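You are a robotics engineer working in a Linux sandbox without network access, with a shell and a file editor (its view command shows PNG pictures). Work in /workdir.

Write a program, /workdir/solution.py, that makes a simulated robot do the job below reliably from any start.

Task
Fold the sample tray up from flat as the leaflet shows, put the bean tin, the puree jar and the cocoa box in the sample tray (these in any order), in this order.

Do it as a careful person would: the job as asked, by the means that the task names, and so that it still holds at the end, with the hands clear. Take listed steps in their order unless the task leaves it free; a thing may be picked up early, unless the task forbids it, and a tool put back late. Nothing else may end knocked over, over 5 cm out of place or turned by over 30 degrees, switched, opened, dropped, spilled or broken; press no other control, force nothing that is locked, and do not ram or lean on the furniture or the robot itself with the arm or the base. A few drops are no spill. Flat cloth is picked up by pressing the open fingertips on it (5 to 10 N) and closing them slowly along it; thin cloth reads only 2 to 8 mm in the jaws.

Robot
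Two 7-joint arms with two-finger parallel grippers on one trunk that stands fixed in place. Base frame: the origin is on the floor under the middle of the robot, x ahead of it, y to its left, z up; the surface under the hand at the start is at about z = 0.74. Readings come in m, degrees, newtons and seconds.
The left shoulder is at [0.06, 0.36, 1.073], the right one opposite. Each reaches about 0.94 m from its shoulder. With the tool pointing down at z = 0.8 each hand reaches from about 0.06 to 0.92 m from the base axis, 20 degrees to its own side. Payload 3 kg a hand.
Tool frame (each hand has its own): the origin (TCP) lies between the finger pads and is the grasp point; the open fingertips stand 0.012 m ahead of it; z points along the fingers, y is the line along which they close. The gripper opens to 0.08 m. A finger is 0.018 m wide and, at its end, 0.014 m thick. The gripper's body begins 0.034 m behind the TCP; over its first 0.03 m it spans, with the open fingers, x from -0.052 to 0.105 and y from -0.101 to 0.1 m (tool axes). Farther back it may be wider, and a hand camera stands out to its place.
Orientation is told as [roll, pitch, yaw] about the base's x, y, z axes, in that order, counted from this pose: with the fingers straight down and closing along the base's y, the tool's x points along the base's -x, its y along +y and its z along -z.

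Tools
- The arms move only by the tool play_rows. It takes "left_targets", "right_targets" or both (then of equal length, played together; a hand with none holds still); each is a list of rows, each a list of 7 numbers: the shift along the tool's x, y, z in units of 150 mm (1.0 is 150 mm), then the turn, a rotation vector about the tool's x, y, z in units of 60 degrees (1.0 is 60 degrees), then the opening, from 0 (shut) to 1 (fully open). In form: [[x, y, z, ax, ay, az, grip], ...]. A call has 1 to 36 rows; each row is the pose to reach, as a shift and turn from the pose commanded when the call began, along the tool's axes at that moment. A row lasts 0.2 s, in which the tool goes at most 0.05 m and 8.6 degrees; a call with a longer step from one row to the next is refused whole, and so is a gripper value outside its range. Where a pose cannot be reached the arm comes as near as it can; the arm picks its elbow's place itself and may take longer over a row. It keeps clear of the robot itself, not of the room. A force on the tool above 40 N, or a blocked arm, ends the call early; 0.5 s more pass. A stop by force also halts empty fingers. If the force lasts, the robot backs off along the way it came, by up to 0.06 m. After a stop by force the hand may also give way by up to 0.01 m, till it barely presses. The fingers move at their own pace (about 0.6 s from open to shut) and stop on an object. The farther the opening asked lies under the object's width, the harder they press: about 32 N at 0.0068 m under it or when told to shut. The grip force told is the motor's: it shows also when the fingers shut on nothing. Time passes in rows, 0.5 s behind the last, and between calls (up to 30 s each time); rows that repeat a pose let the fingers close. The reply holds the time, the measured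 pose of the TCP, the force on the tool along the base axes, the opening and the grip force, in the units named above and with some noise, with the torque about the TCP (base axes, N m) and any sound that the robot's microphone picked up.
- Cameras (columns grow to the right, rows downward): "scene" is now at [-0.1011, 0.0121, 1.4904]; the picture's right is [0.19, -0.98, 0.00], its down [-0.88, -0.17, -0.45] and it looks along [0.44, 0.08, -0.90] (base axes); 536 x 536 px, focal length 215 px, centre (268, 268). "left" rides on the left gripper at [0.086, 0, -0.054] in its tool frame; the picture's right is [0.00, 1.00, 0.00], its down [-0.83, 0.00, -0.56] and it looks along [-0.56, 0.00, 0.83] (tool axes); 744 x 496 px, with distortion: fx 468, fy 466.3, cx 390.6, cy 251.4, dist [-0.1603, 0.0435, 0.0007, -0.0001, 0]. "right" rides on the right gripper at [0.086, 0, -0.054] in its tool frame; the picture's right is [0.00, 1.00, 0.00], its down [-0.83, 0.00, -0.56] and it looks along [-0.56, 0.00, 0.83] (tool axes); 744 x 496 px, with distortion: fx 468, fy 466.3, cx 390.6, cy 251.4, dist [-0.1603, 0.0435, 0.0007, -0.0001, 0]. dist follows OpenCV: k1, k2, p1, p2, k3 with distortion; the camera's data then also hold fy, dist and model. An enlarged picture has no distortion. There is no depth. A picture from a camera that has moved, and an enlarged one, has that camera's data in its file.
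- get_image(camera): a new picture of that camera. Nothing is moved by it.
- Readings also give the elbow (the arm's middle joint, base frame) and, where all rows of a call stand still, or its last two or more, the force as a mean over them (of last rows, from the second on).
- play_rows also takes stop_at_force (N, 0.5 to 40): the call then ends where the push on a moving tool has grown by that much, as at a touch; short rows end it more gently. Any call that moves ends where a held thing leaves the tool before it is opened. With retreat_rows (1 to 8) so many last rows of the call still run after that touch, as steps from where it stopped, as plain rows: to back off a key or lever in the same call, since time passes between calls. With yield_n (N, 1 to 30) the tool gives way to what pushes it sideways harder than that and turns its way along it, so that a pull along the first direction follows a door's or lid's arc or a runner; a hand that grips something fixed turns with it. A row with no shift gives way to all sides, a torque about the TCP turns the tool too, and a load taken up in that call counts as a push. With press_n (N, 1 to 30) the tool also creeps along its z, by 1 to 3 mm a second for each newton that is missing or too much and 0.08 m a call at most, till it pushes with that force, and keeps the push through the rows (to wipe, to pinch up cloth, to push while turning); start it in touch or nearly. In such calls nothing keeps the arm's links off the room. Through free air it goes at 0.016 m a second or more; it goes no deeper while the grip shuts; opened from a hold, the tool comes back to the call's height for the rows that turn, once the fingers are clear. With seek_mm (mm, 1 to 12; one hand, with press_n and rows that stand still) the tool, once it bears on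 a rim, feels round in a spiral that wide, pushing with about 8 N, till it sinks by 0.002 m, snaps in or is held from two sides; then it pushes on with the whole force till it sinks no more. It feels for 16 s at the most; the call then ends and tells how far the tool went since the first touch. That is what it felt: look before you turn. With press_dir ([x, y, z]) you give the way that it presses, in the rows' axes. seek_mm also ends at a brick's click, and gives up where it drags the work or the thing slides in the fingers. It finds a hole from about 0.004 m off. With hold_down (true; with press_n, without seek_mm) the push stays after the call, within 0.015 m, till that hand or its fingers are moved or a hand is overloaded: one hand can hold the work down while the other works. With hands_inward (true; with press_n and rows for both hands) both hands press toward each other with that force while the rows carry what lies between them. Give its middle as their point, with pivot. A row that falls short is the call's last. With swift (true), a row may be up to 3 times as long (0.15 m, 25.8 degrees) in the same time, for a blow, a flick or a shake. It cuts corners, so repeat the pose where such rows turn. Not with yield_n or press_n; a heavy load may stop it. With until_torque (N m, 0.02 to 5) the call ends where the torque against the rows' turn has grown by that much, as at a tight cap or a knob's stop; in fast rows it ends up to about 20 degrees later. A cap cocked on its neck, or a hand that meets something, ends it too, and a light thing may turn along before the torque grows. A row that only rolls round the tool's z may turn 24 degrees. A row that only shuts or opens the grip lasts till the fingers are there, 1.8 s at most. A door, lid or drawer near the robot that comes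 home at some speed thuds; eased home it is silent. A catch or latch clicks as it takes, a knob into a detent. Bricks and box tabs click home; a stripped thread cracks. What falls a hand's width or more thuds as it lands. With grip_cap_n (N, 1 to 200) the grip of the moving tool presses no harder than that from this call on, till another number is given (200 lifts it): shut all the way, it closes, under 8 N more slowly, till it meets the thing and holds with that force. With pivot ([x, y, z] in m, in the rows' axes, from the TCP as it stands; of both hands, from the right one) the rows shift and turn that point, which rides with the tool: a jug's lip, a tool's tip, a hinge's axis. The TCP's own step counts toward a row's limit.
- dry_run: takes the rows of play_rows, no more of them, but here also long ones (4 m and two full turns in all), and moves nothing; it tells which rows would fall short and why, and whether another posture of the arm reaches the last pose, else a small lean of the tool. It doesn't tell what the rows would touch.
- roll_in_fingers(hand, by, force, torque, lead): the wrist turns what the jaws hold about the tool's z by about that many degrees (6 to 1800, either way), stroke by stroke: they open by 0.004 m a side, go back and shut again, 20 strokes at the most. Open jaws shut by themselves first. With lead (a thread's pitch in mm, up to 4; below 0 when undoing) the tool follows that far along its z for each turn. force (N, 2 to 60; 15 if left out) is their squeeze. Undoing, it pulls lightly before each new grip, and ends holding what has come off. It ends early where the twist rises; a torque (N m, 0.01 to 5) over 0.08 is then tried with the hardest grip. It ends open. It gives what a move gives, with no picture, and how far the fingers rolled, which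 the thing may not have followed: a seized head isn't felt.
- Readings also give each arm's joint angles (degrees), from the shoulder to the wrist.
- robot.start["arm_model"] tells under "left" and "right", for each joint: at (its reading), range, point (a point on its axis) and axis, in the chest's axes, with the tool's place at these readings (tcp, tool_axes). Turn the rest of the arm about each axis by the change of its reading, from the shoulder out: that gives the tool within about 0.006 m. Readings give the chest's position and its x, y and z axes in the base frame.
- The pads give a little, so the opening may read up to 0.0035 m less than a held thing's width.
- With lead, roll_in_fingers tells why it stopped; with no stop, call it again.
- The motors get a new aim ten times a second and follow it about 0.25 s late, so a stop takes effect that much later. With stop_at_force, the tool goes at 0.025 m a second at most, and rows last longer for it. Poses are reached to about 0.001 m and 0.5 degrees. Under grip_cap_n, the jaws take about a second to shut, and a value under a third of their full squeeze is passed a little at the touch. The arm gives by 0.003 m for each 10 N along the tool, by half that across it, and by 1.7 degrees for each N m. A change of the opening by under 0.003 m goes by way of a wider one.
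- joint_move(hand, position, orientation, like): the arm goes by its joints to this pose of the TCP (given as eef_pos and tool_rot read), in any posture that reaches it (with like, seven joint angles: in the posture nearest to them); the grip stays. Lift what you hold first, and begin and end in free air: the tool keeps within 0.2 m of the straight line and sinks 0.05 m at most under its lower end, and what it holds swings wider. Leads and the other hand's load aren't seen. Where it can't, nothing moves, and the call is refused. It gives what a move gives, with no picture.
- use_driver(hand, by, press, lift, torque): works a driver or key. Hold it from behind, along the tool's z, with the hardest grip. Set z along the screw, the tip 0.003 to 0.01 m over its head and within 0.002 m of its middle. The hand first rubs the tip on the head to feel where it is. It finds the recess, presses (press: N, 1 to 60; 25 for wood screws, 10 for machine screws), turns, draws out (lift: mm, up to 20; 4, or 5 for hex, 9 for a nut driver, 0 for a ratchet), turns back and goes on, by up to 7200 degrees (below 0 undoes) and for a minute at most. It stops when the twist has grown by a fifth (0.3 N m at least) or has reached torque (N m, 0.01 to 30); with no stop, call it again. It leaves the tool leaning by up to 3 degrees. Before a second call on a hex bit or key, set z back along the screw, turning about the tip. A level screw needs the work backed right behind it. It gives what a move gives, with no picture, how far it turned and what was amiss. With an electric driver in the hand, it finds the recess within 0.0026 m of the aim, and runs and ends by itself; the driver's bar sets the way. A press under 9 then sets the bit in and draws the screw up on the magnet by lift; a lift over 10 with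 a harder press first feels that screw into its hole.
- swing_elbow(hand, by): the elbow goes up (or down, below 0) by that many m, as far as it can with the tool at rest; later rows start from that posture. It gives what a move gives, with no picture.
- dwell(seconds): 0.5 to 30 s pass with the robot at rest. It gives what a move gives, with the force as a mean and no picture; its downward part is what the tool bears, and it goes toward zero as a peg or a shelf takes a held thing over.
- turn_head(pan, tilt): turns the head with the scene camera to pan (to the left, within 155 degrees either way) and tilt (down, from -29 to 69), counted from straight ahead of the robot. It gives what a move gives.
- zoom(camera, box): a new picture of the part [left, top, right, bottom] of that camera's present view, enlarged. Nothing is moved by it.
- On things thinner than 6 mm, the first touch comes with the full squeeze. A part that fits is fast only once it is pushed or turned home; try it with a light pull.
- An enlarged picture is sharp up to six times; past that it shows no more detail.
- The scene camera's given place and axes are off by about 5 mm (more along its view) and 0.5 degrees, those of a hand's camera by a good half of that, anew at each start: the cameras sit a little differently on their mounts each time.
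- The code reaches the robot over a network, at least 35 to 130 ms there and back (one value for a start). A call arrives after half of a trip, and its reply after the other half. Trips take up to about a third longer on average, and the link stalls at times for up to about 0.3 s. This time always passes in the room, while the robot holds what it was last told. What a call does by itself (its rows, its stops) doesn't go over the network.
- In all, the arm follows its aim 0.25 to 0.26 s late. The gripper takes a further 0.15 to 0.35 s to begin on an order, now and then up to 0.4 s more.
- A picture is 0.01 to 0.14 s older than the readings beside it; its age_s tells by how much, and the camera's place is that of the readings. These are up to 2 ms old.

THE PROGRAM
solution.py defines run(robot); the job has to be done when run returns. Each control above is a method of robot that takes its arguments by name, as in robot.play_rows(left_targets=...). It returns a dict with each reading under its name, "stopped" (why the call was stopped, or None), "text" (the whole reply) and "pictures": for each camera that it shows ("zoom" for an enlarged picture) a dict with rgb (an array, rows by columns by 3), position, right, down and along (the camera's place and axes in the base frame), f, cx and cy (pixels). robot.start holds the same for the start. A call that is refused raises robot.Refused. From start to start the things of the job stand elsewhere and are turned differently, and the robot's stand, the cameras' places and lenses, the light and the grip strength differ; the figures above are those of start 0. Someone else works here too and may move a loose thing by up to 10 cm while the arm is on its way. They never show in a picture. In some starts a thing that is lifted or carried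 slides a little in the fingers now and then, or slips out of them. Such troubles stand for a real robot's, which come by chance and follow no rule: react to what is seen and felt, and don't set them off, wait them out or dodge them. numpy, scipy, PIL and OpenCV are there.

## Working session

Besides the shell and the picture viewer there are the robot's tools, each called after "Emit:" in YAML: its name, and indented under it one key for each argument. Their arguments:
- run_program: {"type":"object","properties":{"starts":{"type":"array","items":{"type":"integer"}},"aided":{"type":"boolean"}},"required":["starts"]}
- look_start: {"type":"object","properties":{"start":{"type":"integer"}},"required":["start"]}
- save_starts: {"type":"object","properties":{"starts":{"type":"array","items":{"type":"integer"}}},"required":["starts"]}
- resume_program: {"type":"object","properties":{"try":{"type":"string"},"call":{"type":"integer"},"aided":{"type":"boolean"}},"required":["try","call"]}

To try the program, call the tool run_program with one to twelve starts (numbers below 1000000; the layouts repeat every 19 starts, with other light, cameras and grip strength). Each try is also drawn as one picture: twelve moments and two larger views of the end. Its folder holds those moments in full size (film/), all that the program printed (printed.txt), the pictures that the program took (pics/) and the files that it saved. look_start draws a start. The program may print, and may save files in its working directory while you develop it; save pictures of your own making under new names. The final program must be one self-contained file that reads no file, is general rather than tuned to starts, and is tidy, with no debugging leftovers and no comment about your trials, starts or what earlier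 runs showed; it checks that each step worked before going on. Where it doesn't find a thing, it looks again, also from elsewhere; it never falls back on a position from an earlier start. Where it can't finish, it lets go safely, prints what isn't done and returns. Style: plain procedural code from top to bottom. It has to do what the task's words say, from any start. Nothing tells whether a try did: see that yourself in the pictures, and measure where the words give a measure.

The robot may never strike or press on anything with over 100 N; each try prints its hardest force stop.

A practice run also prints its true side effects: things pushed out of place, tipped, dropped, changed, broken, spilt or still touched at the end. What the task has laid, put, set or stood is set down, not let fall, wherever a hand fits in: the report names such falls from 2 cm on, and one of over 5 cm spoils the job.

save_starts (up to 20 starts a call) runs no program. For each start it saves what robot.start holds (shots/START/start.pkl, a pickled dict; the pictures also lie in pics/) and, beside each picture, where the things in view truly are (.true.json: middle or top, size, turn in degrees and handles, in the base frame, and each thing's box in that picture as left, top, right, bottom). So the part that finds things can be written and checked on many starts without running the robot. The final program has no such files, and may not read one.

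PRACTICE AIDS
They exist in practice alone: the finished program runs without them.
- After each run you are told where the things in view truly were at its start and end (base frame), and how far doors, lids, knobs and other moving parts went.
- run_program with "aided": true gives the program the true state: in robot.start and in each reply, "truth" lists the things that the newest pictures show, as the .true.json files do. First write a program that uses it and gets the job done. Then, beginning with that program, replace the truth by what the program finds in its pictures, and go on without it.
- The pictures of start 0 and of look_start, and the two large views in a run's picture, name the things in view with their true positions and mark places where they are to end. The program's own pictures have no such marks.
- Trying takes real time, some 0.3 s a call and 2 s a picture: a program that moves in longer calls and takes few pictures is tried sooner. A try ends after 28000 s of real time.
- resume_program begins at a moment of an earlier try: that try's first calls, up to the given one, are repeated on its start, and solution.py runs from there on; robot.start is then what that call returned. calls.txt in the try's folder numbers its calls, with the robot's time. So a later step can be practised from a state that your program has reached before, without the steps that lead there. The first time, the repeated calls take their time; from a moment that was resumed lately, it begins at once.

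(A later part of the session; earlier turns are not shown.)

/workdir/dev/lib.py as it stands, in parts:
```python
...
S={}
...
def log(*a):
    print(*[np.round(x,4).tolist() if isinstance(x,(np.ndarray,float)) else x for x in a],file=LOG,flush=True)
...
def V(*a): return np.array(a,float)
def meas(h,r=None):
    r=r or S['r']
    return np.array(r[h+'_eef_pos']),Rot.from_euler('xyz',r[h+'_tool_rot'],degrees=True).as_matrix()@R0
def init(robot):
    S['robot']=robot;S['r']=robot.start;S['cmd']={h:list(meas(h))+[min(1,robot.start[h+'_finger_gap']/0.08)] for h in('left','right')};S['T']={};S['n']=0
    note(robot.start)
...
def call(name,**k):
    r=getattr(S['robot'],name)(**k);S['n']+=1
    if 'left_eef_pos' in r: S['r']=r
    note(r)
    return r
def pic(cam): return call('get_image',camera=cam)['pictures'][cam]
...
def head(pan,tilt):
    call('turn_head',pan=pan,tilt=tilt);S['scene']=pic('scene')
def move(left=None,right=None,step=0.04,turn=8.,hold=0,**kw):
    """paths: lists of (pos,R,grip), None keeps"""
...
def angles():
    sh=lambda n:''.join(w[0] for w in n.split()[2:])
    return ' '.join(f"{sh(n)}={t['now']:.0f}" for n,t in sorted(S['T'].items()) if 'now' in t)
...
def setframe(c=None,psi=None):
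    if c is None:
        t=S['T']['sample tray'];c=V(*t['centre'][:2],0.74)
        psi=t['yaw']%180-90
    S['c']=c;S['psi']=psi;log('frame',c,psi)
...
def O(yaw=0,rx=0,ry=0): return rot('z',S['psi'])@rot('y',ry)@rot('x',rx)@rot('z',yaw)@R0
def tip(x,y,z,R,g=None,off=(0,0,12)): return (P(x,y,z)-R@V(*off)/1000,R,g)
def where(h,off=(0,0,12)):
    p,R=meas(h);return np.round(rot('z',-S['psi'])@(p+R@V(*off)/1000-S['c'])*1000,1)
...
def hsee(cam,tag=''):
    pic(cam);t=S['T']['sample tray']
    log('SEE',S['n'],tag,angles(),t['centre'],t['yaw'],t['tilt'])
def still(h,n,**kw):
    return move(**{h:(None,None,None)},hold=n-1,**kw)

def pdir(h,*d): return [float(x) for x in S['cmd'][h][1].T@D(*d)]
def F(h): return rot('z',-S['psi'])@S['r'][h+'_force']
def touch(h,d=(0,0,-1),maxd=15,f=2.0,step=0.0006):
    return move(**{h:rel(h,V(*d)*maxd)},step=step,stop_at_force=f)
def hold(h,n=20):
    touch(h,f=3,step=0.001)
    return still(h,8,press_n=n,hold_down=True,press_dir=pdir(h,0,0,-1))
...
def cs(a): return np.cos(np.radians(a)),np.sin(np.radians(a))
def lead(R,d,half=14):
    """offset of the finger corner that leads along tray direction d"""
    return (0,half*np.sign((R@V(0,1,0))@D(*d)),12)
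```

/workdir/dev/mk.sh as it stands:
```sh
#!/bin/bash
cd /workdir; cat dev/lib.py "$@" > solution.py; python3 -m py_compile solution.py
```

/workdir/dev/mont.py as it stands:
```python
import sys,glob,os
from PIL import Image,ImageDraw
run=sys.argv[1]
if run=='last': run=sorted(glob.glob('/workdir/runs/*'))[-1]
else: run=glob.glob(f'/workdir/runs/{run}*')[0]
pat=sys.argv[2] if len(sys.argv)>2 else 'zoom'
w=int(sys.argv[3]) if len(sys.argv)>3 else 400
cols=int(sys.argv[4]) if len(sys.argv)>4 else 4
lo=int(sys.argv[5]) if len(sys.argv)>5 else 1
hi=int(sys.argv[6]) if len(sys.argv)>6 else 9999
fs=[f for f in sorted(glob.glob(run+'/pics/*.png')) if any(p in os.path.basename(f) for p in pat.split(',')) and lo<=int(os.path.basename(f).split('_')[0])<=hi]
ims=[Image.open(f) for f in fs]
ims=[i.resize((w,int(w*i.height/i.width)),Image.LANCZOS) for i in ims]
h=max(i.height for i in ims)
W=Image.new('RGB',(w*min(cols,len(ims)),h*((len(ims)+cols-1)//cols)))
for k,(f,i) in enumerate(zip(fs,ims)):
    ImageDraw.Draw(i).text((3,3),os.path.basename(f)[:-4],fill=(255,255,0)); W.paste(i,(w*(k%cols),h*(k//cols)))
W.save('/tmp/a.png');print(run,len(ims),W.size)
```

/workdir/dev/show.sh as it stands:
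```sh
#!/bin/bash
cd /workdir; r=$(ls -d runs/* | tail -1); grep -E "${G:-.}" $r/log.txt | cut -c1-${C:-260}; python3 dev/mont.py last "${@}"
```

```bash
cd /workdir; C=170 dev/show.sh left 300 5
```

```text
frame [0.496, 0.041, 0.74] -6.0
#3 t=4.3 l [30.0, 49.2, 151.0] e [-0.1, -0.8, 1.0] 0.5 F [-0.1, -0.3, -0.4] g 0.0798 r [-151.5, -59.1, 99.7] e [-1.5, 1.1, -0.3] 0.4 F [0.2, 0.4, 0.6] g 0.0
#4 t=7.4 l [30.1, 45.2, 99.8] e [0.2, 0.2, -0.2] 0.1 F [-0.5, -0.4, 0.3] g 0.0798
#5 t=8.8 l [30.9, 45.4, 5.8] e [1.0, 0.3, -0.2] 0.1 F [0.6, -0.5, -0.4] g 0.0798 r [-143.2, -70.3, 4.1] e [-2.3, -0.0, -0.9] 0.2 F [0.0, -0.2, 0.3] g 0.0
#6 t=10.8 l [30.4, 45.3, 2.4] e [0.5, 0.3, 11.4] 0.1 F [0.5, 0.1, 0.5] g 0.0798 stopped in row 7 (left hand): F changed by as much as was asked; the c
#7 t=12.9 l [30.9, 45.3, 2.1] e [0.4, -0.1, -0.3] 0.2 F [-6.4, 4.2, 23.2] g 0.0798
#8 t=15.3 r [-143.0, -70.0, 0.3] e [-2.0, 0.3, 10.3] 0.2 F [0.8, 0.5, -0.1] g 0.0 stopped in row 9 (right hand): F changed by as much as was asked; the 
#9 t=18.2 r [-134.8, -71.3, 0.6] e [8.0, -2.2, 0.3] 0.2 F [-5.5, -1.1, 3.8] g 0.0
edge -120.8 -71.3 0.6
#10 t=22.8 r [-120.3, -72.0, 35.0] e [-0.5, -0.6, -1.0] 0.3 F [-9.0, -6.7, 3.2] g 0.0
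SEE 11 40 bw=37 fw=0 lbe=0 lfe=0 liw=-0 low=0 lwt=-0 rbe=0 rfe=0 riw=-0 row=0 rwt=-0 [0.499, 0.04, 0.741] 84.0 0
#12 t=26.0 r [-96.0, -70.3, 33.5] e [3.0, 0.8, 0.1] 0.2 F [-0.1, 0.1, 0.3] g 0.0
SEE 13 60 bw=14 fw=0 lbe=0 lfe=0 liw=-0 low=0 lwt=-0 rbe=0 rfe=0 riw=-0 row=0 rwt=-0 [0.499, 0.04, 0.741] 84.0 0
#14 t=28.3 r [-85.5, -70.2, 37.3] e [2.4, 0.8, -0.7] 0.3 F [-0.2, 0.6, -0.1] g 0.0
F [0.1099, -0.089, -0.2]
SEE 16 75 bw=14 fw=0 lbe=0 lfe=0 liw=-0 low=0 lwt=-0 rbe=0 rfe=0 riw=-0 row=0 rwt=-0 [0.499, 0.04, 0.741] 84.0 0
#17 t=34.5 r [-111.5, -69.5, 20.3] e [2.3, 1.6, 0.3] 0.2 F [-0.3, -0.0, 0.5] g 0.0
SEE 18 rel bw=11 fw=0 lbe=0 lfe=0 liw=-0 low=0 lwt=-0 rbe=0 rfe=0 riw=-0 row=0 rwt=-0 [0.499, 0.04, 0.741] 84.0 0
F [0.5077, -0.0472, -0.4]
#20 t=41.4 r [-72.5, -70.6, 39.3] e [3.5, 0.4, -0.3] 0.3 F [-0.0, -0.7, -0.3] g 0.0
F [0.5967, 0.0627, -1.1]
SEE 22 90 bw=11 fw=0 lbe=0 lfe=0 liw=-0 low=0 lwt=-0 rbe=0 rfe=0 riw=-0 row=0 rwt=-0 [0.499, 0.04, 0.741] 84.0 0
#23 t=47.6 r [-102.5, -70.6, 28.3] e [3.0, 0.4, -0.5] 0.2 F [-0.9, 0.2, 0.1] g 0.0
SEE 24 rel bw=11 fw=0 lbe=0 lfe=0 liw=-0 low=0 lwt=-0 rbe=0 rfe=0 riw=-0 row=0 rwt=-0 [0.499, 0.04, 0.741] 84.0 0
F [0.2984, 0.0314, -0.7]
#26 t=54.5 r [-65.1, -71.0, 38.4] e [2.9, 0.0, -0.5] 0.2 F [-0.5, -0.8, -0.1] g 0.0
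F [-0.6176, 0.1362, 0.0]
SEE 28 100 bw=11 fw=0 lbe=0 lfe=0 liw=-0 low=0 lwt=-0 rbe=0 rfe=0 riw=-0 row=0 rwt=-0 [0.499, 0.04, 0.741] 84.0 0
#29 t=60.7 r [-95.6, -70.0, 33.7] e [3.5, 1.0, 0.3] 0.3 F [-0.0, -0.7, -0.3] g 0.0
SEE 30 rel bw=11 fw=0 lbe=0 lfe=0 liw=-0 low=0 lwt=-0 rbe=0 rfe=0 riw=-0 row=0 rwt=-0 [0.499, 0.04, 0.741] 84.0 0
F [0.1726, -0.6857, 0.7]
#32 t=67.6 r [-57.9, -70.9, 36.2] e [2.4, 0.2, -0.6] 0.3 F [0.2, -0.1, -0.3] g 0.0
F [-0.7224, -0.7798, 0.4]
SEE 34 110 bw=11 fw=0 lbe=0 lfe=0 liw=-0 low=0 lwt=-0 rbe=0 rfe=0 riw=-0 row=0 rwt=-0 [0.499, 0.04, 0.741] 84.0 0
#35 t=73.8 r [-88.3, -70.4, 36.4] e [3.4, 0.5, -0.4] 0.3 F [-0.3, -0.3, -0.4] g 0.0
SEE 36 rel bw=11 fw=0 lbe=0 lfe=0 liw=-0 low=0 lwt=-0 rbe=0 rfe=0 riw=-0 row=0 rwt=-0 [0.499, 0.04, 0.741] 84.0 0
F [-0.8637, -0.3924, -0.7]
#38 t=80.7 r [-51.4, -70.5, 33.9] e [3.0, 0.5, -0.3] 0.3 F [0.6, 0.5, 0.7] g 0.0
F [-0.0209, 0.1989, -0.3]
SEE 40 118 bw=11 fw=0 lbe=0 lfe=0 liw=-0 low=0 lwt=-0 rbe=0 rfe=0 riw=-0 row=0 rwt=-0 [0.499, 0.04, 0.741] 84.0 0
#41 t=87.0 r [-83.1, -71.7, 37.8] e [2.3, -0.6, -0.8] 0.2 F [0.0, -0.1, 0.6] g 0.0
SEE 42 rel bw=11 fw=0 lbe=0 lfe=0 liw=-0 low=0 lwt=-0 rbe=0 rfe=0 riw=-0 row=0 rwt=-0 [0.499, 0.04, 0.741] 84.0 0
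F [-0.0367, -0.6072, 0.1]
SEE 45 rel30 bw=11 fw=0 lbe=0 lfe=0 liw=-0 low=0 lwt=-0 rbe=0 rfe=0 riw=-0 row=0 rwt=-0 [0.499, 0.04, 0.741] 84.0 0
SEE 47 rel60 bw=11 fw=0 lbe=0 lfe=0 liw=-0 low=0 lwt=-0 rbe=0 rfe=0 riw=-0 row=0 rwt=-0 [0.499, 0.04, 0.741] 84.0 0
/workdir/runs/010_start0 14 (1500, 600)
```

View /tmp/a.png

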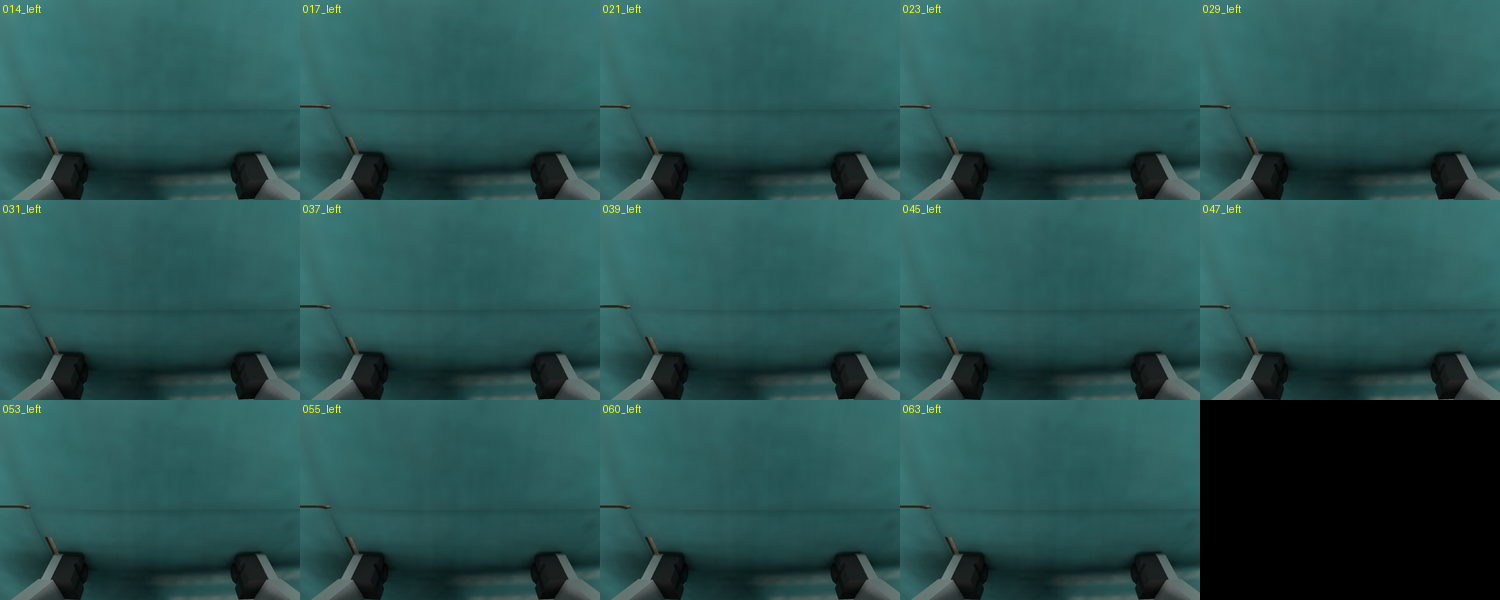

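```bash
cd /workdir; cat >> dev/lib.py <<'E'
def sync(h):
    S['cmd'][h][:2]=meas(h)
E
cat > dev/e3.py <<'E'
def run(robot):
    init(robot);setframe();head(0,50)
    RR=O(90)
    move(left=tip(10,50,150,O(-90),1),right=tip(-150,-60,100,RR,0))
    RL=O(-180)
    move(left=tip(8,48,100,RL,1))
    move(left=tip(8,48,6,RL,1),right=tip(-140,-85,5,RR,0),hold=1)
    hold('left',22)
    touch('right')
    still('right',12,press_n=7,press_dir=pdir('right',1,0,0))
    off=lead(RR,(1,0,0))
    x,y,z=where('right',off);L=57;hx=x+L;log('edge',x,y,z)
    def pt(x,z): return tip(x,y,z,RR,0,off)
    def arc(a,r): return pt(hx-r*cs(a)[0],z+r*cs(a)[1])
    move(right=[arc(a,L-0.04*a) for a in np.arange(2,49,2)])
    hsee('left',48)
    Z=42
    move(right=pt(hx-25,Z),step=0.002)
    hsee('left',65)
    for dx in (-12,0,8,16,24):
        move(right=pt(hx+dx,Z),step=0.003,hold=1)
        r=call('dwell',seconds=3);log('F',F('right'))
        hsee('left',dx)
        move(right=pt(hx+dx-32,Z),step=0.008)
        hsee('left','rel')
    call('dwell',seconds=30);hsee('left','rel30')
    call('dwell',seconds=30);hsee('right','rel60')
E
dev/mk.sh dev/e3.py
```

```text
(no output)
```

Emit:
run_program:
  starts: [0]
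  aided: true

```text
start 0: the program ran to its end; ended at 128 s after 42 calls; force stops 1, the hardest at 40 N; side effects: sample tray is still touched; picture: runs/011_start0/film.png
truly, at the start (base frame, m): sample tray middle [0.496, 0.041, 0.741], turned 84.0 degrees; bean tin middle [0.476, 0.354, 0.765], turned 27.0 degrees; sample tray inside top [0.492, 0.041, 0.742], turned 84.0 degrees; puree jar middle [0.576, -0.257, 0.764], turned 158.0 degrees; cocoa box middle [0.36, -0.274, 0.763], turned -75.0 degrees; sample tray left front ear middle [0.574, -0.101, 0.741], turned to 0.0 degrees (shut 90.0, open 0.0); sample tray left inner wall middle [0.474, -0.154, 0.741], turned to 0.0 degrees (shut 90.0, open 0.0); sample tray left wall top middle [0.478, -0.123, 0.741], turned to 0.0 degrees (shut 90.0, open 0.0); sample tray left outer wall middle [0.481, -0.093, 0.741], turned to 0.0 degrees (shut 90.0, open 0.0); sample tray right outer wall middle [0.51, 0.175, 0.741], turned to 0.0 degrees (shut 90.0, open 0.0); sample tray right wall top middle [0.514, 0.205, 0.741], turned to 0.0 degrees (shut 90.0, open 0.0); sample tray right front ear middle [0.603, 0.163, 0.741], turned to 0.0 degrees (shut 90.0, open 0.0); sample tray right inner wall middle [0.517, 0.235, 0.741], turned to 0.0 degrees (shut 90.0, open 0.0); sample tray right back ear middle [0.418, 0.183, 0.741], turned to 0.0 degrees (shut 90.0, open 0.0); sample tray front wall middle [0.59, 0.031, 0.741], turned to 0.0 degrees (shut 90.0, open 0.0); sample tray back wall middle [0.402, 0.051, 0.741], turned to 0.0 degrees (shut 90.0, open 0.0)
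truly, at the end (base frame, m): sample tray middle [0.502, 0.041, 0.741], turned 85.0 degrees; bean tin middle [0.476, 0.354, 0.765], turned 27.0 degrees; sample tray inside top [0.498, 0.041, 0.742], turned 85.0 degrees; cocoa box middle [0.36, -0.274, 0.763], turned -75.0 degrees; sample tray left back ear middle [0.397, -0.083, 0.741], turned to 0.0 degrees (shut 90.0, open 0.0); sample tray right outer wall middle [0.515, 0.175, 0.741], turned to 0.0 degrees (shut 90.0, open 0.0); sample tray back wall middle [0.408, 0.05, 0.741], turned to 0.0 degrees (shut 90.0, open 0.0); sample tray front wall middle [0.596, 0.032, 0.741], turned to 0.0 degrees (shut 90.0, open 0.0); sample tray right wall top middle [0.517, 0.206, 0.741], turned to -0.0 degrees (shut 90.0, open 0.0); sample tray left outer wall middle [0.49, -0.093, 0.741], turned to 0.0 degrees (shut 90.0, open 0.0); sample tray right front ear middle [0.607, 0.165, 0.741], turned to 0.0 degrees (shut 90.0, open 0.0); sample tray right back ear middle [0.422, 0.182, 0.741], turned to 0.0 degrees (shut 90.0, open 0.0); sample tray left wall top middle [0.487, -0.123, 0.741], turned to 0.0 degrees (shut 90.0, open 0.0); sample tray right inner wall middle [0.52, 0.236, 0.741], turned to 0.0 degrees (shut 90.0, open 0.0); sample tray left inner wall middle [0.484, -0.154, 0.741], turned to -0.0 degrees (shut 90.0, open 0.0); leaflet middle [0.806, 0.039, 0.873], turned -94.0 degrees
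truly, parts that move: sample tray left front ear turns from 90 (shut) to 0 (open) degrees: 0 at the start, 0 to 0 on the way, 0 at the end; sample tray left inner wall turns from 90 (shut) to 0 (open) degrees: 0 at the start, 0 to 0 on the way, -0 at the end; sample tray left wall top turns from 90 (shut) to 0 (open) degrees: 0 at the start, 0 to 0 on the way, 0 at the end; sample tray left outer wall turns from 90 (shut) to 0 (open) degrees: 0 at the start, 0 to 0 on the way, 0 at the end; sample tray right outer wall turns from 90 (shut) to 0 (open) degrees: 0 at the start, 0 to 0 on the way, 0 at the end; sample tray right wall top turns from 90 (shut) to 0 (open) degrees: 0 at the start, 0 to 0 on the way, -0 at the end; sample tray right front ear turns from 90 (shut) to 0 (open) degrees: 0 at the start, 0 to 0 on the way, 0 at the end; sample tray right inner wall turns from 90 (shut) to 0 (open) degrees: 0 at the start, 0 to 0 on the way, 0 at the end
```

```bash
cd /workdir; C=125 dev/show.sh right 400 5
```

```text
frame [0.496, 0.041, 0.74] -6.0
#3 t=4.9 l [10.0, 49.6, 150.3] e [0.0, -0.4, 0.3] 0.2 F [-0.3, -0.1, -0.4] g 0.0798 r [-151.2, -59.5, 99.1] e [-1.2, 0.6, -0.
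#4 t=7.9 l [8.5, 47.8, 99.3] e [0.4, -0.3, -0.7] 0.4 F [-0.6, -0.4, 0.3] g 0.0798
#5 t=9.3 l [8.6, 48.3, 5.9] e [0.6, 0.2, -0.1] 0.2 F [-0.4, -0.7, -0.6] g 0.0798 r [-142.5, -85.9, 4.5] e [-2.6, -0.7, -0.5] 
#6 t=11.0 l [8.2, 48.1, 2.5] e [0.2, -0.0, 11.5] 0.2 F [-1.0, 0.7, 0.0] g 0.0798 stopped in row 6 (left hand): F changed by a
#7 t=13.2 l [8.7, 47.6, 2.1] e [0.4, -0.5, -0.4] 0.2 F [-6.9, 1.8, 21.5] g 0.0796
#8 t=15.8 r [-142.5, -85.7, 0.6] e [-2.6, -0.5, 10.6] 0.2 F [0.4, -0.1, 0.5] g 0.0 stopped in row 10 (right hand): F changed 
#9 t=16.9 r [-139.3, -86.1, 0.4] e [3.2, -0.7, -0.2] 0.0 F [-0.2, -0.9, 1.7] g 0.014 stopped in row 3 (right hand): F passed 
edge -125.3 -86.1 0.4
#10 t=22.3 r [-118.4, -86.5, 41.3] e [0.7, -0.5, -0.0] 0.2 F [-0.6, 0.1, 0.3] g 0.0
SEE 11 48 bw=0 fw=0 lbe=0 lfe=0 liw=-0 low=0 lwt=0 rbe=0 rfe=0 riw=-0 row=0 rwt=-0 [0.501, 0.042, 0.741] 85.0 0
#12 t=24.1 r [-106.4, -86.6, 42.3] e [0.9, -0.6, 0.3] 0.2 F [-0.1, -0.1, -0.2] g 0.0
SEE 13 65 bw=0 fw=0 lbe=0 lfe=0 liw=-0 low=0 lwt=0 rbe=0 rfe=0 riw=-0 row=0 rwt=-0 [0.501, 0.041, 0.741] 85.0 0
#14 t=26.0 r [-94.1, -85.8, 42.2] e [0.3, 0.3, 0.2] 0.2 F [-0.5, -0.3, 0.2] g 0.0
F [-1.0154, 0.0944, -1.1]
SEE 16 -12 bw=0 fw=0 lbe=0 lfe=0 liw=-0 low=0 lwt=0 rbe=0 rfe=0 riw=-0 row=0 rwt=-0 [0.501, 0.041, 0.741] 85.0 0
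#17 t=31.1 r [-126.3, -86.3, 42.6] e [0.0, -0.2, 0.6] 0.1 F [-0.1, -0.1, 0.2] g 0.0
SEE 18 rel bw=0 fw=0 lbe=0 lfe=0 liw=-0 low=0 lwt=0 rbe=0 rfe=0 riw=-0 row=0 rwt=-0 [0.502, 0.041, 0.741] 85.0 0
#19 t=34.9 r [-81.1, -86.2, 41.6] e [1.1, -0.3, -0.4] 0.2 F [0.2, -0.6, -1.0] g 0.0
F [0.8061, -0.0158, -0.7]
SEE 21 0 bw=0 fw=0 lbe=0 lfe=0 liw=-0 low=0 lwt=0 rbe=0 rfe=0 riw=-0 row=0 rwt=-0 [0.502, 0.041, 0.741] 85.0 0
#22 t=40.0 r [-113.4, -86.8, 42.0] e [0.8, -0.8, 0.0] 0.1 F [0.2, -0.6, 0.5] g 0.0
SEE 23 rel bw=0 fw=0 lbe=0 lfe=0 liw=-0 low=0 lwt=0 rbe=0 rfe=0 riw=-0 row=0 rwt=-0 [0.502, 0.041, 0.741] 85.0 0
#24 t=43.6 r [-73.5, -86.3, 42.8] e [0.8, -0.3, 0.8] 0.2 F [-0.4, -1.3, -0.4] g 0.0
F [-0.3455, -0.5391, 0.0]
SEE 26 8 bw=0 fw=0 lbe=0 lfe=0 liw=-0 low=0 lwt=0 rbe=0 rfe=0 riw=-0 row=0 rwt=-0 [0.502, 0.041, 0.741] 85.0 0
#27 t=48.7 r [-105.6, -86.0, 41.9] e [0.7, 0.0, -0.1] 0.1 F [-0.2, -0.2, -0.1] g 0.0
SEE 28 rel bw=0 fw=0 lbe=0 lfe=0 liw=-0 low=0 lwt=0 rbe=0 rfe=0 riw=-0 row=0 rwt=-0 [0.502, 0.041, 0.741] 85.0 0
#29 t=52.4 r [-66.2, -85.4, 41.1] e [0.2, 0.7, -0.9] 0.2 F [-0.6, -0.8, -0.1] g 0.0
F [-0.8219, -0.7902, 0.5]
SEE 31 16 bw=0 fw=0 lbe=0 lfe=0 liw=-0 low=0 lwt=0 rbe=0 rfe=0 riw=-0 row=0 rwt=-0 [0.502, 0.041, 0.741] 85.0 0
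#32 t=57.4 r [-97.3, -86.3, 42.1] e [1.0, -0.3, 0.1] 0.1 F [-1.2, 0.3, -0.2] g 0.0
SEE 33 rel bw=0 fw=0 lbe=0 lfe=0 liw=-0 low=0 lwt=0 rbe=0 rfe=0 riw=-0 row=0 rwt=-0 [0.502, 0.041, 0.741] 85.0 0
#34 t=61.1 r [-57.4, -86.3, 41.7] e [0.9, -0.3, -0.3] 0.2 F [-0.0, 0.4, 0.5] g 0.0
F [-0.0785, -0.2094, -0.6]
SEE 36 24 bw=0 fw=0 lbe=0 lfe=0 liw=-0 low=0 lwt=-0 rbe=0 rfe=0 riw=-0 row=0 rwt=-0 [0.502, 0.041, 0.741] 85.0 0
#37 t=66.2 r [-90.2, -87.4, 42.2] e [0.0, -1.3, 0.2] 0.1 F [0.4, 0.4, 0.5] g 0.0
SEE 38 rel bw=0 fw=0 lbe=0 lfe=0 liw=-0 low=0 lwt=-0 rbe=0 rfe=0 riw=-0 row=0 rwt=-0 [0.502, 0.041, 0.741] 85.0 0
SEE 40 rel30 bw=0 fw=0 lbe=0 lfe=0 liw=-0 low=0 lwt=0 rbe=0 rfe=0 riw=0 row=0 rwt=-0 [0.502, 0.041, 0.741] 85.0 0
SEE 42 rel60 bw=0 fw=0 lbe=0 lfe=0 liw=-0 low=0 lwt=0 rbe=0 rfe=0 riw=0 row=0 rwt=-0 [0.502, 0.041, 0.741] 85.0 0
/workdir/runs/011_start0 1 (400, 266)
```

```bash
cd /workdir; cat >> dev/lib.py <<'E'
def go(left=None,right=None,**k):
    r=move(left,right,hold=k.pop('hold',1),**k)
    for h,p in(('left',left),('right',right)):
        if p is not None: sync(h)
    return r
E
python3 - <<'E'
s=open('/workdir/dev/e3.py').read()
s=s.replace("    move(left=tip(8,48,100,RL,1))\n    move(left=tip(8,48,6,RL,1),right=tip(-140,-85,5,RR,0),hold=1)","    go(left=tip(8,48,40,RL,1),right=tip(-140,-85,30,RR,0))\n    go(left=tip(8,48,5,RL,1),right=tip(-140,-85,4,RR,0))")
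s=s.replace("    still('right',12,press_n=7","    touch('right',(1,0,0),f=4,step=0.0004)\n    still('right',6,press_n=7")
s=s.replace("    hsee('left',48)\n","    hsee('left',48)\n    if 'bw=0' in angles() or 'bw=-0' in angles(): return\n")
open('/workdir/dev/e3.py','w').write(s)
E
dev/mk.sh dev/e3.py
```

```text
(no output)
```

Emit:
run_program:
  starts: [0]
  aided: true

```text
start 0: the program ran to its end; ended at 132 s after 43 calls; force stops 0; side effects: sample tray is still touched; picture: runs/012_start0/film.png
truly, at the start (base frame, m): sample tray middle [0.496, 0.041, 0.741], turned 84.0 degrees; bean tin middle [0.476, 0.354, 0.765], turned 27.0 degrees; sample tray inside top [0.492, 0.041, 0.742], turned 84.0 degrees; puree jar middle [0.576, -0.257, 0.764], turned 158.0 degrees; cocoa box middle [0.36, -0.274, 0.763], turned -75.0 degrees; sample tray left front ear middle [0.574, -0.101, 0.741], turned to 0.0 degrees (shut 90.0, open 0.0); sample tray left inner wall middle [0.474, -0.154, 0.741], turned to 0.0 degrees (shut 90.0, open 0.0); sample tray left wall top middle [0.478, -0.123, 0.741], turned to 0.0 degrees (shut 90.0, open 0.0); sample tray left outer wall middle [0.481, -0.093, 0.741], turned to 0.0 degrees (shut 90.0, open 0.0); sample tray right outer wall middle [0.51, 0.175, 0.741], turned to 0.0 degrees (shut 90.0, open 0.0); sample tray right wall top middle [0.514, 0.205, 0.741], turned to 0.0 degrees (shut 90.0, open 0.0); sample tray right front ear middle [0.603, 0.163, 0.741], turned to 0.0 degrees (shut 90.0, open 0.0); sample tray right inner wall middle [0.517, 0.235, 0.741], turned to 0.0 degrees (shut 90.0, open 0.0); sample tray right back ear middle [0.418, 0.183, 0.741], turned to 0.0 degrees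 (shut 90.0, open 0.0); sample tray front wall middle [0.59, 0.031, 0.741], turned to 0.0 degrees (shut 90.0, open 0.0); sample tray back wall middle [0.402, 0.051, 0.741], turned to 0.0 degrees (shut 90.0, open 0.0)
truly, at the end (base frame, m): sample tray middle [0.5, 0.04, 0.741], turned 85.0 degrees; bean tin middle [0.476, 0.354, 0.765], turned 27.0 degrees; sample tray inside top [0.496, 0.04, 0.742], turned 85.0 degrees; puree jar middle [0.576, -0.257, 0.764], turned 158.0 degrees; cocoa box middle [0.36, -0.274, 0.763], turned -75.0 degrees; sample tray left back ear middle [0.402, -0.084, 0.759], turned to -0.0 degrees (shut 90.0, open 0.0); sample tray right outer wall middle [0.513, 0.174, 0.741], turned to 0.0 degrees (shut 90.0, open 0.0); sample tray back wall middle [0.413, 0.048, 0.76], turned to 42.7 degrees (shut 90.0, open 0.0); sample tray front wall middle [0.594, 0.031, 0.741], turned to 0.0 degrees (shut 90.0, open 0.0); sample tray left outer wall middle [0.487, -0.094, 0.741], turned to 0.0 degrees (shut 90.0, open 0.0); sample tray right wall top middle [0.515, 0.205, 0.741], turned to -0.0 degrees (shut 90.0, open 0.0); sample tray right front ear middle [0.605, 0.164, 0.741], turned to 0.0 degrees (shut 90.0, open 0.0); sample tray right back ear middle [0.427, 0.18, 0.759], turned to 0.0 degrees (shut 90.0, open 0.0); sample tray left wall top middle [0.484, -0.124, 0.741], turned to -0.0 degrees (shut 90.0, open 0.0); sample tray right inner wall middle [0.518, 0.235, 0.741], turned to -0.0 degrees (shut 90.0, open 0.0); sample tray left inner wall middle [0.482, -0.155, 0.741], turned to -0.0 degrees (shut 90.0, open 0.0)
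truly, parts that move: sample tray left front ear turns from 90 (shut) to 0 (open) degrees: 0 at the start, 0 to 0 on the way, 0 at the end; sample tray left inner wall turns from 90 (shut) to 0 (open) degrees: 0 at the start, 0 to 0 on the way, -0 at the end; sample tray left wall top turns from 90 (shut) to 0 (open) degrees: 0 at the start, 0 to 0 on the way, -0 at the end; sample tray left outer wall turns from 90 (shut) to 0 (open) degrees: 0 at the start, 0 to 0 on the way, 0 at the end; sample tray right outer wall turns from 90 (shut) to 0 (open) degrees: 0 at the start, 0 to 0 on the way, 0 at the end; sample tray right wall top turns from 90 (shut) to 0 (open) degrees: 0 at the start, 0 to 0 on the way, -0 at the end; sample tray right front ear turns from 90 (shut) to 0 (open) degrees: 0 at the start, 0 to 0 on the way, 0 at the end; sample tray right inner wall turns from 90 (shut) to 0 (open) degrees: 0 at the start, 0 to 0 on the way, -0 at the end
```

```bash
cd /workdir; C=115 dev/show.sh right 400 5
```

```text
frame [0.496, 0.041, 0.74] -6.0
#3 t=4.8 l [10.5, 49.4, 150.7] e [0.4, -0.7, 0.7] 0.1 F [-0.0, -0.5, -0.2] g 0.0798 r [-151.4, -59.0, 99.0] e [-1.4
#4 t=8.0 l [8.6, 48.1, 39.1] e [0.6, -0.0, -0.9] 0.2 F [-0.5, -0.4, 0.2] g 0.0798 r [-140.4, -85.1, 30.3] e [-0.5, 
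#5 t=9.0 l [6.2, 49.0, 5.2] e [-1.7, 1.2, 0.2] 0.1 F [-0.2, -0.8, -0.6] g 0.0798 r [-139.6, -86.0, 4.5] e [0.3, -1.
#6 t=10.7 l [6.8, 48.3, 2.2] e [0.5, -0.8, 12.0] 0.0 F [0.4, -0.6, 0.1] g 0.0798 stopped in row 5 (left hand): F ch
#7 t=12.8 l [7.1, 48.0, 2.0] e [0.3, -0.3, -0.2] 0.1 F [-7.4, 2.8, 23.1] g 0.0798
#8 t=15.6 r [-140.5, -85.9, 0.5] e [-0.9, 0.2, 11.0] 0.1 F [0.0, -0.2, 0.6] g 0.0 stopped in row 11 (right hand): F
#9 t=19.6 r [-135.1, -86.7, 0.7] e [-8.8, 0.2, 0.2] 0.0 F [0.5, 0.7, -0.5] g 0.0 stopped in row 17 (right hand): F 
#10 t=21.3 r [-132.7, -86.9, 0.8] e [2.4, -0.5, 0.1] 0.2 F [-5.9, -1.4, 1.0] g 0.0
edge -118.7 -86.9 0.8
#11 t=26.7 r [-112.4, -86.8, 42.2] e [0.1, 0.2, 0.5] 0.3 F [-8.5, -4.5, 4.4] g 0.0
SEE 12 48 bw=47 fw=0 lbe=0 lfe=0 liw=-0 low=0 lwt=-0 rbe=0 rfe=0 riw=-0 row=0 rwt=-0 [0.5, 0.04, 0.741] 85.0 0
#13 t=28.6 r [-100.2, -85.0, 43.9] e [0.6, 1.8, 1.9] 0.5 F [-6.0, 0.1, 5.5] g 0.0
SEE 14 65 bw=62 fw=0 lbe=0 lfe=0 liw=-0 low=0 lwt=-0 rbe=0 rfe=0 riw=-0 row=0 rwt=-0 [0.5, 0.041, 0.741] 85.0 0
#15 t=30.5 r [-85.3, -85.3, 42.6] e [2.5, 1.4, 0.6] 0.5 F [-2.0, 1.0, 2.7] g 0.0
F [-2.0255, 1.0943, 1.7]
SEE 17 -12 bw=79 fw=0 lbe=0 lfe=0 liw=-0 low=0 lwt=-0 rbe=0 rfe=0 riw=-0 row=0 rwt=-0 [0.5, 0.04, 0.741] 85.0 0
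#18 t=35.5 r [-116.5, -86.2, 41.6] e [3.1, 0.3, -0.4] 0.5 F [-0.0, 0.4, 0.3] g 0.0
SEE 19 rel bw=43 fw=0 lbe=0 lfe=0 liw=-0 low=0 lwt=-0 rbe=0 rfe=0 riw=-0 row=0 rwt=-0 [0.5, 0.04, 0.741] 85.0 0
#20 t=39.4 r [-73.6, -85.7, 42.7] e [2.2, 0.9, 0.7] 0.4 F [-0.2, -0.2, -0.7] g 0.0
F [-0.1257, -0.7171, 0.6]
SEE 22 0 bw=43 fw=0 lbe=0 lfe=0 liw=-0 low=0 lwt=-0 rbe=0 rfe=0 riw=-0 row=0 rwt=-0 [0.5, 0.04, 0.741] 85.0 0
#23 t=44.5 r [-105.2, -85.8, 41.8] e [2.5, 0.9, -0.2] 0.5 F [-0.6, 0.1, -0.1] g 0.0
SEE 24 rel bw=43 fw=0 lbe=0 lfe=0 liw=-0 low=0 lwt=-0 rbe=0 rfe=0 riw=-0 row=0 rwt=-0 [0.5, 0.04, 0.741] 85.0 0
#25 t=48.1 r [-65.3, -85.0, 42.0] e [2.5, 1.6, 0.0] 0.4 F [0.3, 0.4, -0.9] g 0.0
F [-0.0995, -0.0105, -0.3]
SEE 27 8 bw=43 fw=0 lbe=0 lfe=0 liw=-0 low=0 lwt=-0 rbe=0 rfe=0 riw=-0 row=0 rwt=-0 [0.5, 0.04, 0.741] 85.0 0
#28 t=53.2 r [-97.6, -85.9, 42.5] e [2.1, 0.8, 0.5] 0.5 F [-0.8, 0.3, 0.9] g 0.0
SEE 29 rel bw=43 fw=0 lbe=0 lfe=0 liw=-0 low=0 lwt=-0 rbe=0 rfe=0 riw=-0 row=0 rwt=-0 [0.5, 0.04, 0.741] 85.0 0
#30 t=56.9 r [-57.4, -86.3, 42.4] e [2.3, 0.4, 0.4] 0.4 F [0.3, 0.5, 0.6] g 0.0
F [-0.1362, -0.6176, -0.2]
SEE 32 16 bw=43 fw=0 lbe=0 lfe=0 liw=-0 low=0 lwt=-0 rbe=0 rfe=0 riw=-0 row=0 rwt=-0 [0.5, 0.04, 0.741] 85.0 0
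#33 t=61.9 r [-90.3, -86.7, 42.5] e [1.4, 0.0, 0.5] 0.4 F [0.4, 0.4, 0.4] g 0.0
SEE 34 rel bw=43 fw=0 lbe=0 lfe=0 liw=-0 low=0 lwt=-0 rbe=0 rfe=0 riw=-0 row=0 rwt=-0 [0.5, 0.04, 0.741] 85.0 0
#35 t=65.6 r [-49.4, -86.4, 42.8] e [2.3, 0.2, 0.8] 0.4 F [0.0, -0.4, -0.3] g 0.0
F [0.267, 0.3297, 0.4]
SEE 37 24 bw=43 fw=0 lbe=0 lfe=0 liw=-0 low=0 lwt=-0 rbe=0 rfe=0 riw=-0 row=0 rwt=-0 [0.5, 0.04, 0.741] 85.0 0
#38 t=70.6 r [-80.6, -86.3, 42.9] e [3.0, 0.3, 0.9] 0.5 F [-0.2, -0.1, -0.5] g 0.0
SEE 39 rel bw=43 fw=0 lbe=0 lfe=0 liw=-0 low=0 lwt=-0 rbe=0 rfe=0 riw=-0 row=0 rwt=-0 [0.5, 0.04, 0.741] 85.0 0
SEE 41 rel30 bw=43 fw=0 lbe=0 lfe=0 liw=-0 low=0 lwt=-0 rbe=0 rfe=0 riw=-0 row=0 rwt=-0 [0.5, 0.04, 0.741] 85.0 0
SEE 43 rel60 bw=43 fw=0 lbe=-0 lfe=0 liw=-0 low=0 lwt=-0 rbe=0 rfe=0 riw=-0 row=0 rwt=-0 [0.5, 0.04, 0.741] 85.0 0
/workdir/runs/012_start0 1 (400, 266)
```

```bash
cd /workdir; cat >> dev/lib.py <<'E'
def resumed(robot,c,psi,gl=None,gr=None):
    init(robot);setframe(V(*c,0.74),psi)
    for h,g in(('left',gl),('right',gr)):
        if g is not None: S['cmd'][h][2]=g
def ang(n):
    return [t['now'] for k,t in S['T'].items() if 'now' in t and ''.join(w[0] for w in k.split()[2:])==n][0]
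E
cat > dev/e4.py <<'E'
def run(robot):
    resumed(robot,(0.5,0.04),-5.3,1,0)
    RR=O(90);off=lead(RR,(1,0,0));y=-86;hx=-66.5
    def pt(x,z): return tip(x,y,z,RR,0,off)
    def arc(a):
        if a<90: return pt(hx-57*cs(a)[0],57*cs(a)[1]-12)
        return pt(hx-45*cs(a)[0]-1,45*cs(a)[1]+1)
    a0=36
    move(right=pt(-120,42));move(right=pt(-120,24))
    for a1 in (90,105,120,135,145,155):
        move(right=[arc(a) for a in np.linspace(a0,a1,15)],hold=1)
        hsee('left',a1);pk=ang('bw')
        a0=a1*0.7-22
        move(right=[arc(a) for a in np.linspace(a1,a0,8)[1:]])
        hsee('left','rel');log('RES',pk,ang('bw'))
    call('dwell',seconds=30);hsee('right','rel30');log('RES',ang('bw'))
E
dev/mk.sh dev/e4.py
```

```text
(no output)
```

Emit:
resume_program:
  try: "012_start0"
  call: 19
  aided: true

```text
start 0: the program ran to its end; ended at 104 s after 28 calls; force stops 0; side effects: sample tray is still touched; sample tray back is still touched; picture: runs/013_start0/film.png
truly, at the start (base frame, m): sample tray middle [0.496, 0.041, 0.741], turned 84.0 degrees; bean tin middle [0.476, 0.354, 0.765], turned 27.0 degrees; sample tray inside top [0.492, 0.041, 0.742], turned 84.0 degrees; puree jar middle [0.576, -0.257, 0.764], turned 158.0 degrees; cocoa box middle [0.36, -0.274, 0.763], turned -75.0 degrees; sample tray left front ear middle [0.574, -0.101, 0.741], turned to 0.0 degrees (shut 90.0, open 0.0); sample tray left inner wall middle [0.474, -0.154, 0.741], turned to 0.0 degrees (shut 90.0, open 0.0); sample tray left wall top middle [0.478, -0.123, 0.741], turned to 0.0 degrees (shut 90.0, open 0.0); sample tray left outer wall middle [0.481, -0.093, 0.741], turned to 0.0 degrees (shut 90.0, open 0.0); sample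 tray right outer wall middle [0.51, 0.175, 0.741], turned to 0.0 degrees (shut 90.0, open 0.0); sample tray right wall top middle [0.514, 0.205, 0.741], turned to 0.0 degrees (shut 90.0, open 0.0); sample tray right front ear middle [0.603, 0.163, 0.741], turned to 0.0 degrees (shut 90.0, open 0.0); sample tray right inner wall middle [0.517, 0.235, 0.741], turned to 0.0 degrees (shut 90.0, open 0.0); sample tray right back ear middle [0.418, 0.183, 0.741], turned to 0.0 degrees (shut 90.0, open 0.0); sample tray front wall middle [0.59, 0.031, 0.741], turned to 0.0 degrees (shut 90.0, open 0.0); sample tray back wall middle [0.402, 0.051, 0.741], turned to 0.0 degrees (shut 90.0, open 0.0)
truly, at the end (base frame, m): sample tray middle [0.5, 0.04, 0.741], turned 85.0 degrees; bean tin middle [0.476, 0.354, 0.765], turned 27.0 degrees; sample tray inside top [0.496, 0.041, 0.742], turned 85.0 degrees; puree jar middle [0.576, -0.257, 0.764], turned 158.0 degrees; cocoa box middle [0.36, -0.274, 0.763], turned -75.0 degrees; sample tray left back ear middle [0.416, -0.085, 0.768], turned to -7.8 degrees (shut 90.0, open 0.0); sample tray right outer wall middle [0.513, 0.174, 0.741], turned to 0.0 degrees (shut 90.0, open 0.0); sample tray back wall middle [0.432, 0.046, 0.77], turned to 85.9 degrees (shut 90.0, open 0.0); sample tray front wall middle [0.594, 0.032, 0.741], turned to 0.0 degrees (shut 90.0, open 0.0); sample tray left outer wall middle [0.488, -0.094, 0.741], turned to 0.0 degrees (shut 90.0, open 0.0); sample tray right back ear middle [0.441, 0.179, 0.768], turned to -7.8 degrees (shut 90.0, open 0.0); sample tray right wall top middle [0.515, 0.205, 0.741], turned to -0.0 degrees (shut 90.0, open 0.0); sample tray right front ear middle [0.605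, 0.164, 0.741], turned to 0.0 degrees (shut 90.0, open 0.0); sample tray left wall top middle [0.485, -0.124, 0.741], turned to -0.0 degrees (shut 90.0, open 0.0); sample tray right inner wall middle [0.518, 0.235, 0.741], turned to -0.0 degrees (shut 90.0, open 0.0); sample tray left inner wall middle [0.482, -0.155, 0.741], turned to -0.0 degrees (shut 90.0, open 0.0)
truly, parts that move: sample tray left front ear turns from 90 (shut) to 0 (open) degrees: 0 at the start, 0 to 0 on the way, 0 at the end; sample tray left inner wall turns from 90 (shut) to 0 (open) degrees: 0 at the start, 0 to 0 on the way, -0 at the end; sample tray left wall top turns from 90 (shut) to 0 (open) degrees: 0 at the start, 0 to 0 on the way, -0 at the end; sample tray left outer wall turns from 90 (shut) to 0 (open) degrees: 0 at the start, 0 to 0 on the way, 0 at the end; sample tray right outer wall turns from 90 (shut) to 0 (open) degrees: 0 at the start, 0 to 0 on the way, 0 at the end; sample tray right wall top turns from 90 (shut) to 0 (open) degrees: 0 at the start, 0 to 0 on the way, -0 at the end; sample tray right front ear turns from 90 (shut) to 0 (open) degrees: 0 at the start, 0 to 0 on the way, 0 at the end; sample tray right inner wall turns from 90 (shut) to 0 (open) degrees: 0 at the start, 0 to 0 on the way, -0 at the end
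```

```bash
cd /workdir; G='RES|#' C=115 dev/show.sh right 400 5
```

```text
#1 t=36.4 r [-134.3, -86.2, 42.4] e [-0.3, -0.1, 0.4] 0.5 F [-0.8, -0.6, -0.3] g 0.0
#2 t=37.2 r [-134.4, -86.7, 24.9] e [-0.4, -0.6, 0.9] 0.2 F [0.2, 0.4, -0.5] g 0.0
#3 t=41.0 r [-82.3, -84.6, 45.5] e [-0.6, 1.5, -0.5] 0.2 F [-2.0, -0.7, -0.5] g 0.0
#5 t=43.1 r [-123.7, -85.1, 25.7] e [-0.1, 0.9, 0.3] 0.2 F [-0.3, -0.3, 0.4] g 0.0
RES 87.5 45.7
#7 t=46.9 r [-70.1, -85.4, 45.0] e [-0.1, 0.6, 0.5] 0.3 F [-1.4, 0.1, -0.9] g 0.0
#9 t=49.0 r [-116.4, -85.1, 32.8] e [-0.3, 0.9, 0.2] 0.2 F [0.8, 0.5, -0.1] g 0.0
RES 102.4 51.5
#11 t=52.9 r [-59.3, -85.6, 41.0] e [-0.2, 0.4, 1.0] 0.2 F [-1.7, 1.7, 2.2] g 0.0
#13 t=55.0 r [-107.9, -85.1, 38.6] e [-0.6, 0.9, 0.3] 0.2 F [-0.4, 0.1, -0.1] g 0.0
RES 117.2 60.3
#15 t=58.8 r [-50.1, -86.2, 33.8] e [-0.4, -0.2, 1.0] 0.2 F [-0.3, 0.5, 1.1] g 0.0
#17 t=60.9 r [-98.1, -85.4, 43.4] e [-0.4, 0.6, 1.0] 0.1 F [0.2, 0.2, 0.4] g 0.0
RES 132.5 71.0
#19 t=64.8 r [-44.4, -86.0, 28.7] e [0.3, 0.0, 1.9] 0.2 F [-1.9, 0.8, 5.8] g 0.0
#21 t=66.8 r [-90.5, -84.9, 44.5] e [0.5, 1.0, 0.5] 0.1 F [-0.3, 0.5, 0.1] g 0.0
RES 142.1 79.3
#23 t=70.7 r [-41.8, -85.4, 24.1] e [-1.0, 0.7, 4.1] 0.0 F [-4.4, -0.1, 7.2] g 0.0
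#25 t=72.8 r [-84.1, -85.2, 45.5] e [-0.0, 0.8, 0.6] 0.2 F [-0.4, -0.3, 0.3] g 0.0
RES 148.4 85.8
RES 85.9
/workdir/runs/013_start0 1 (400, 266)
```

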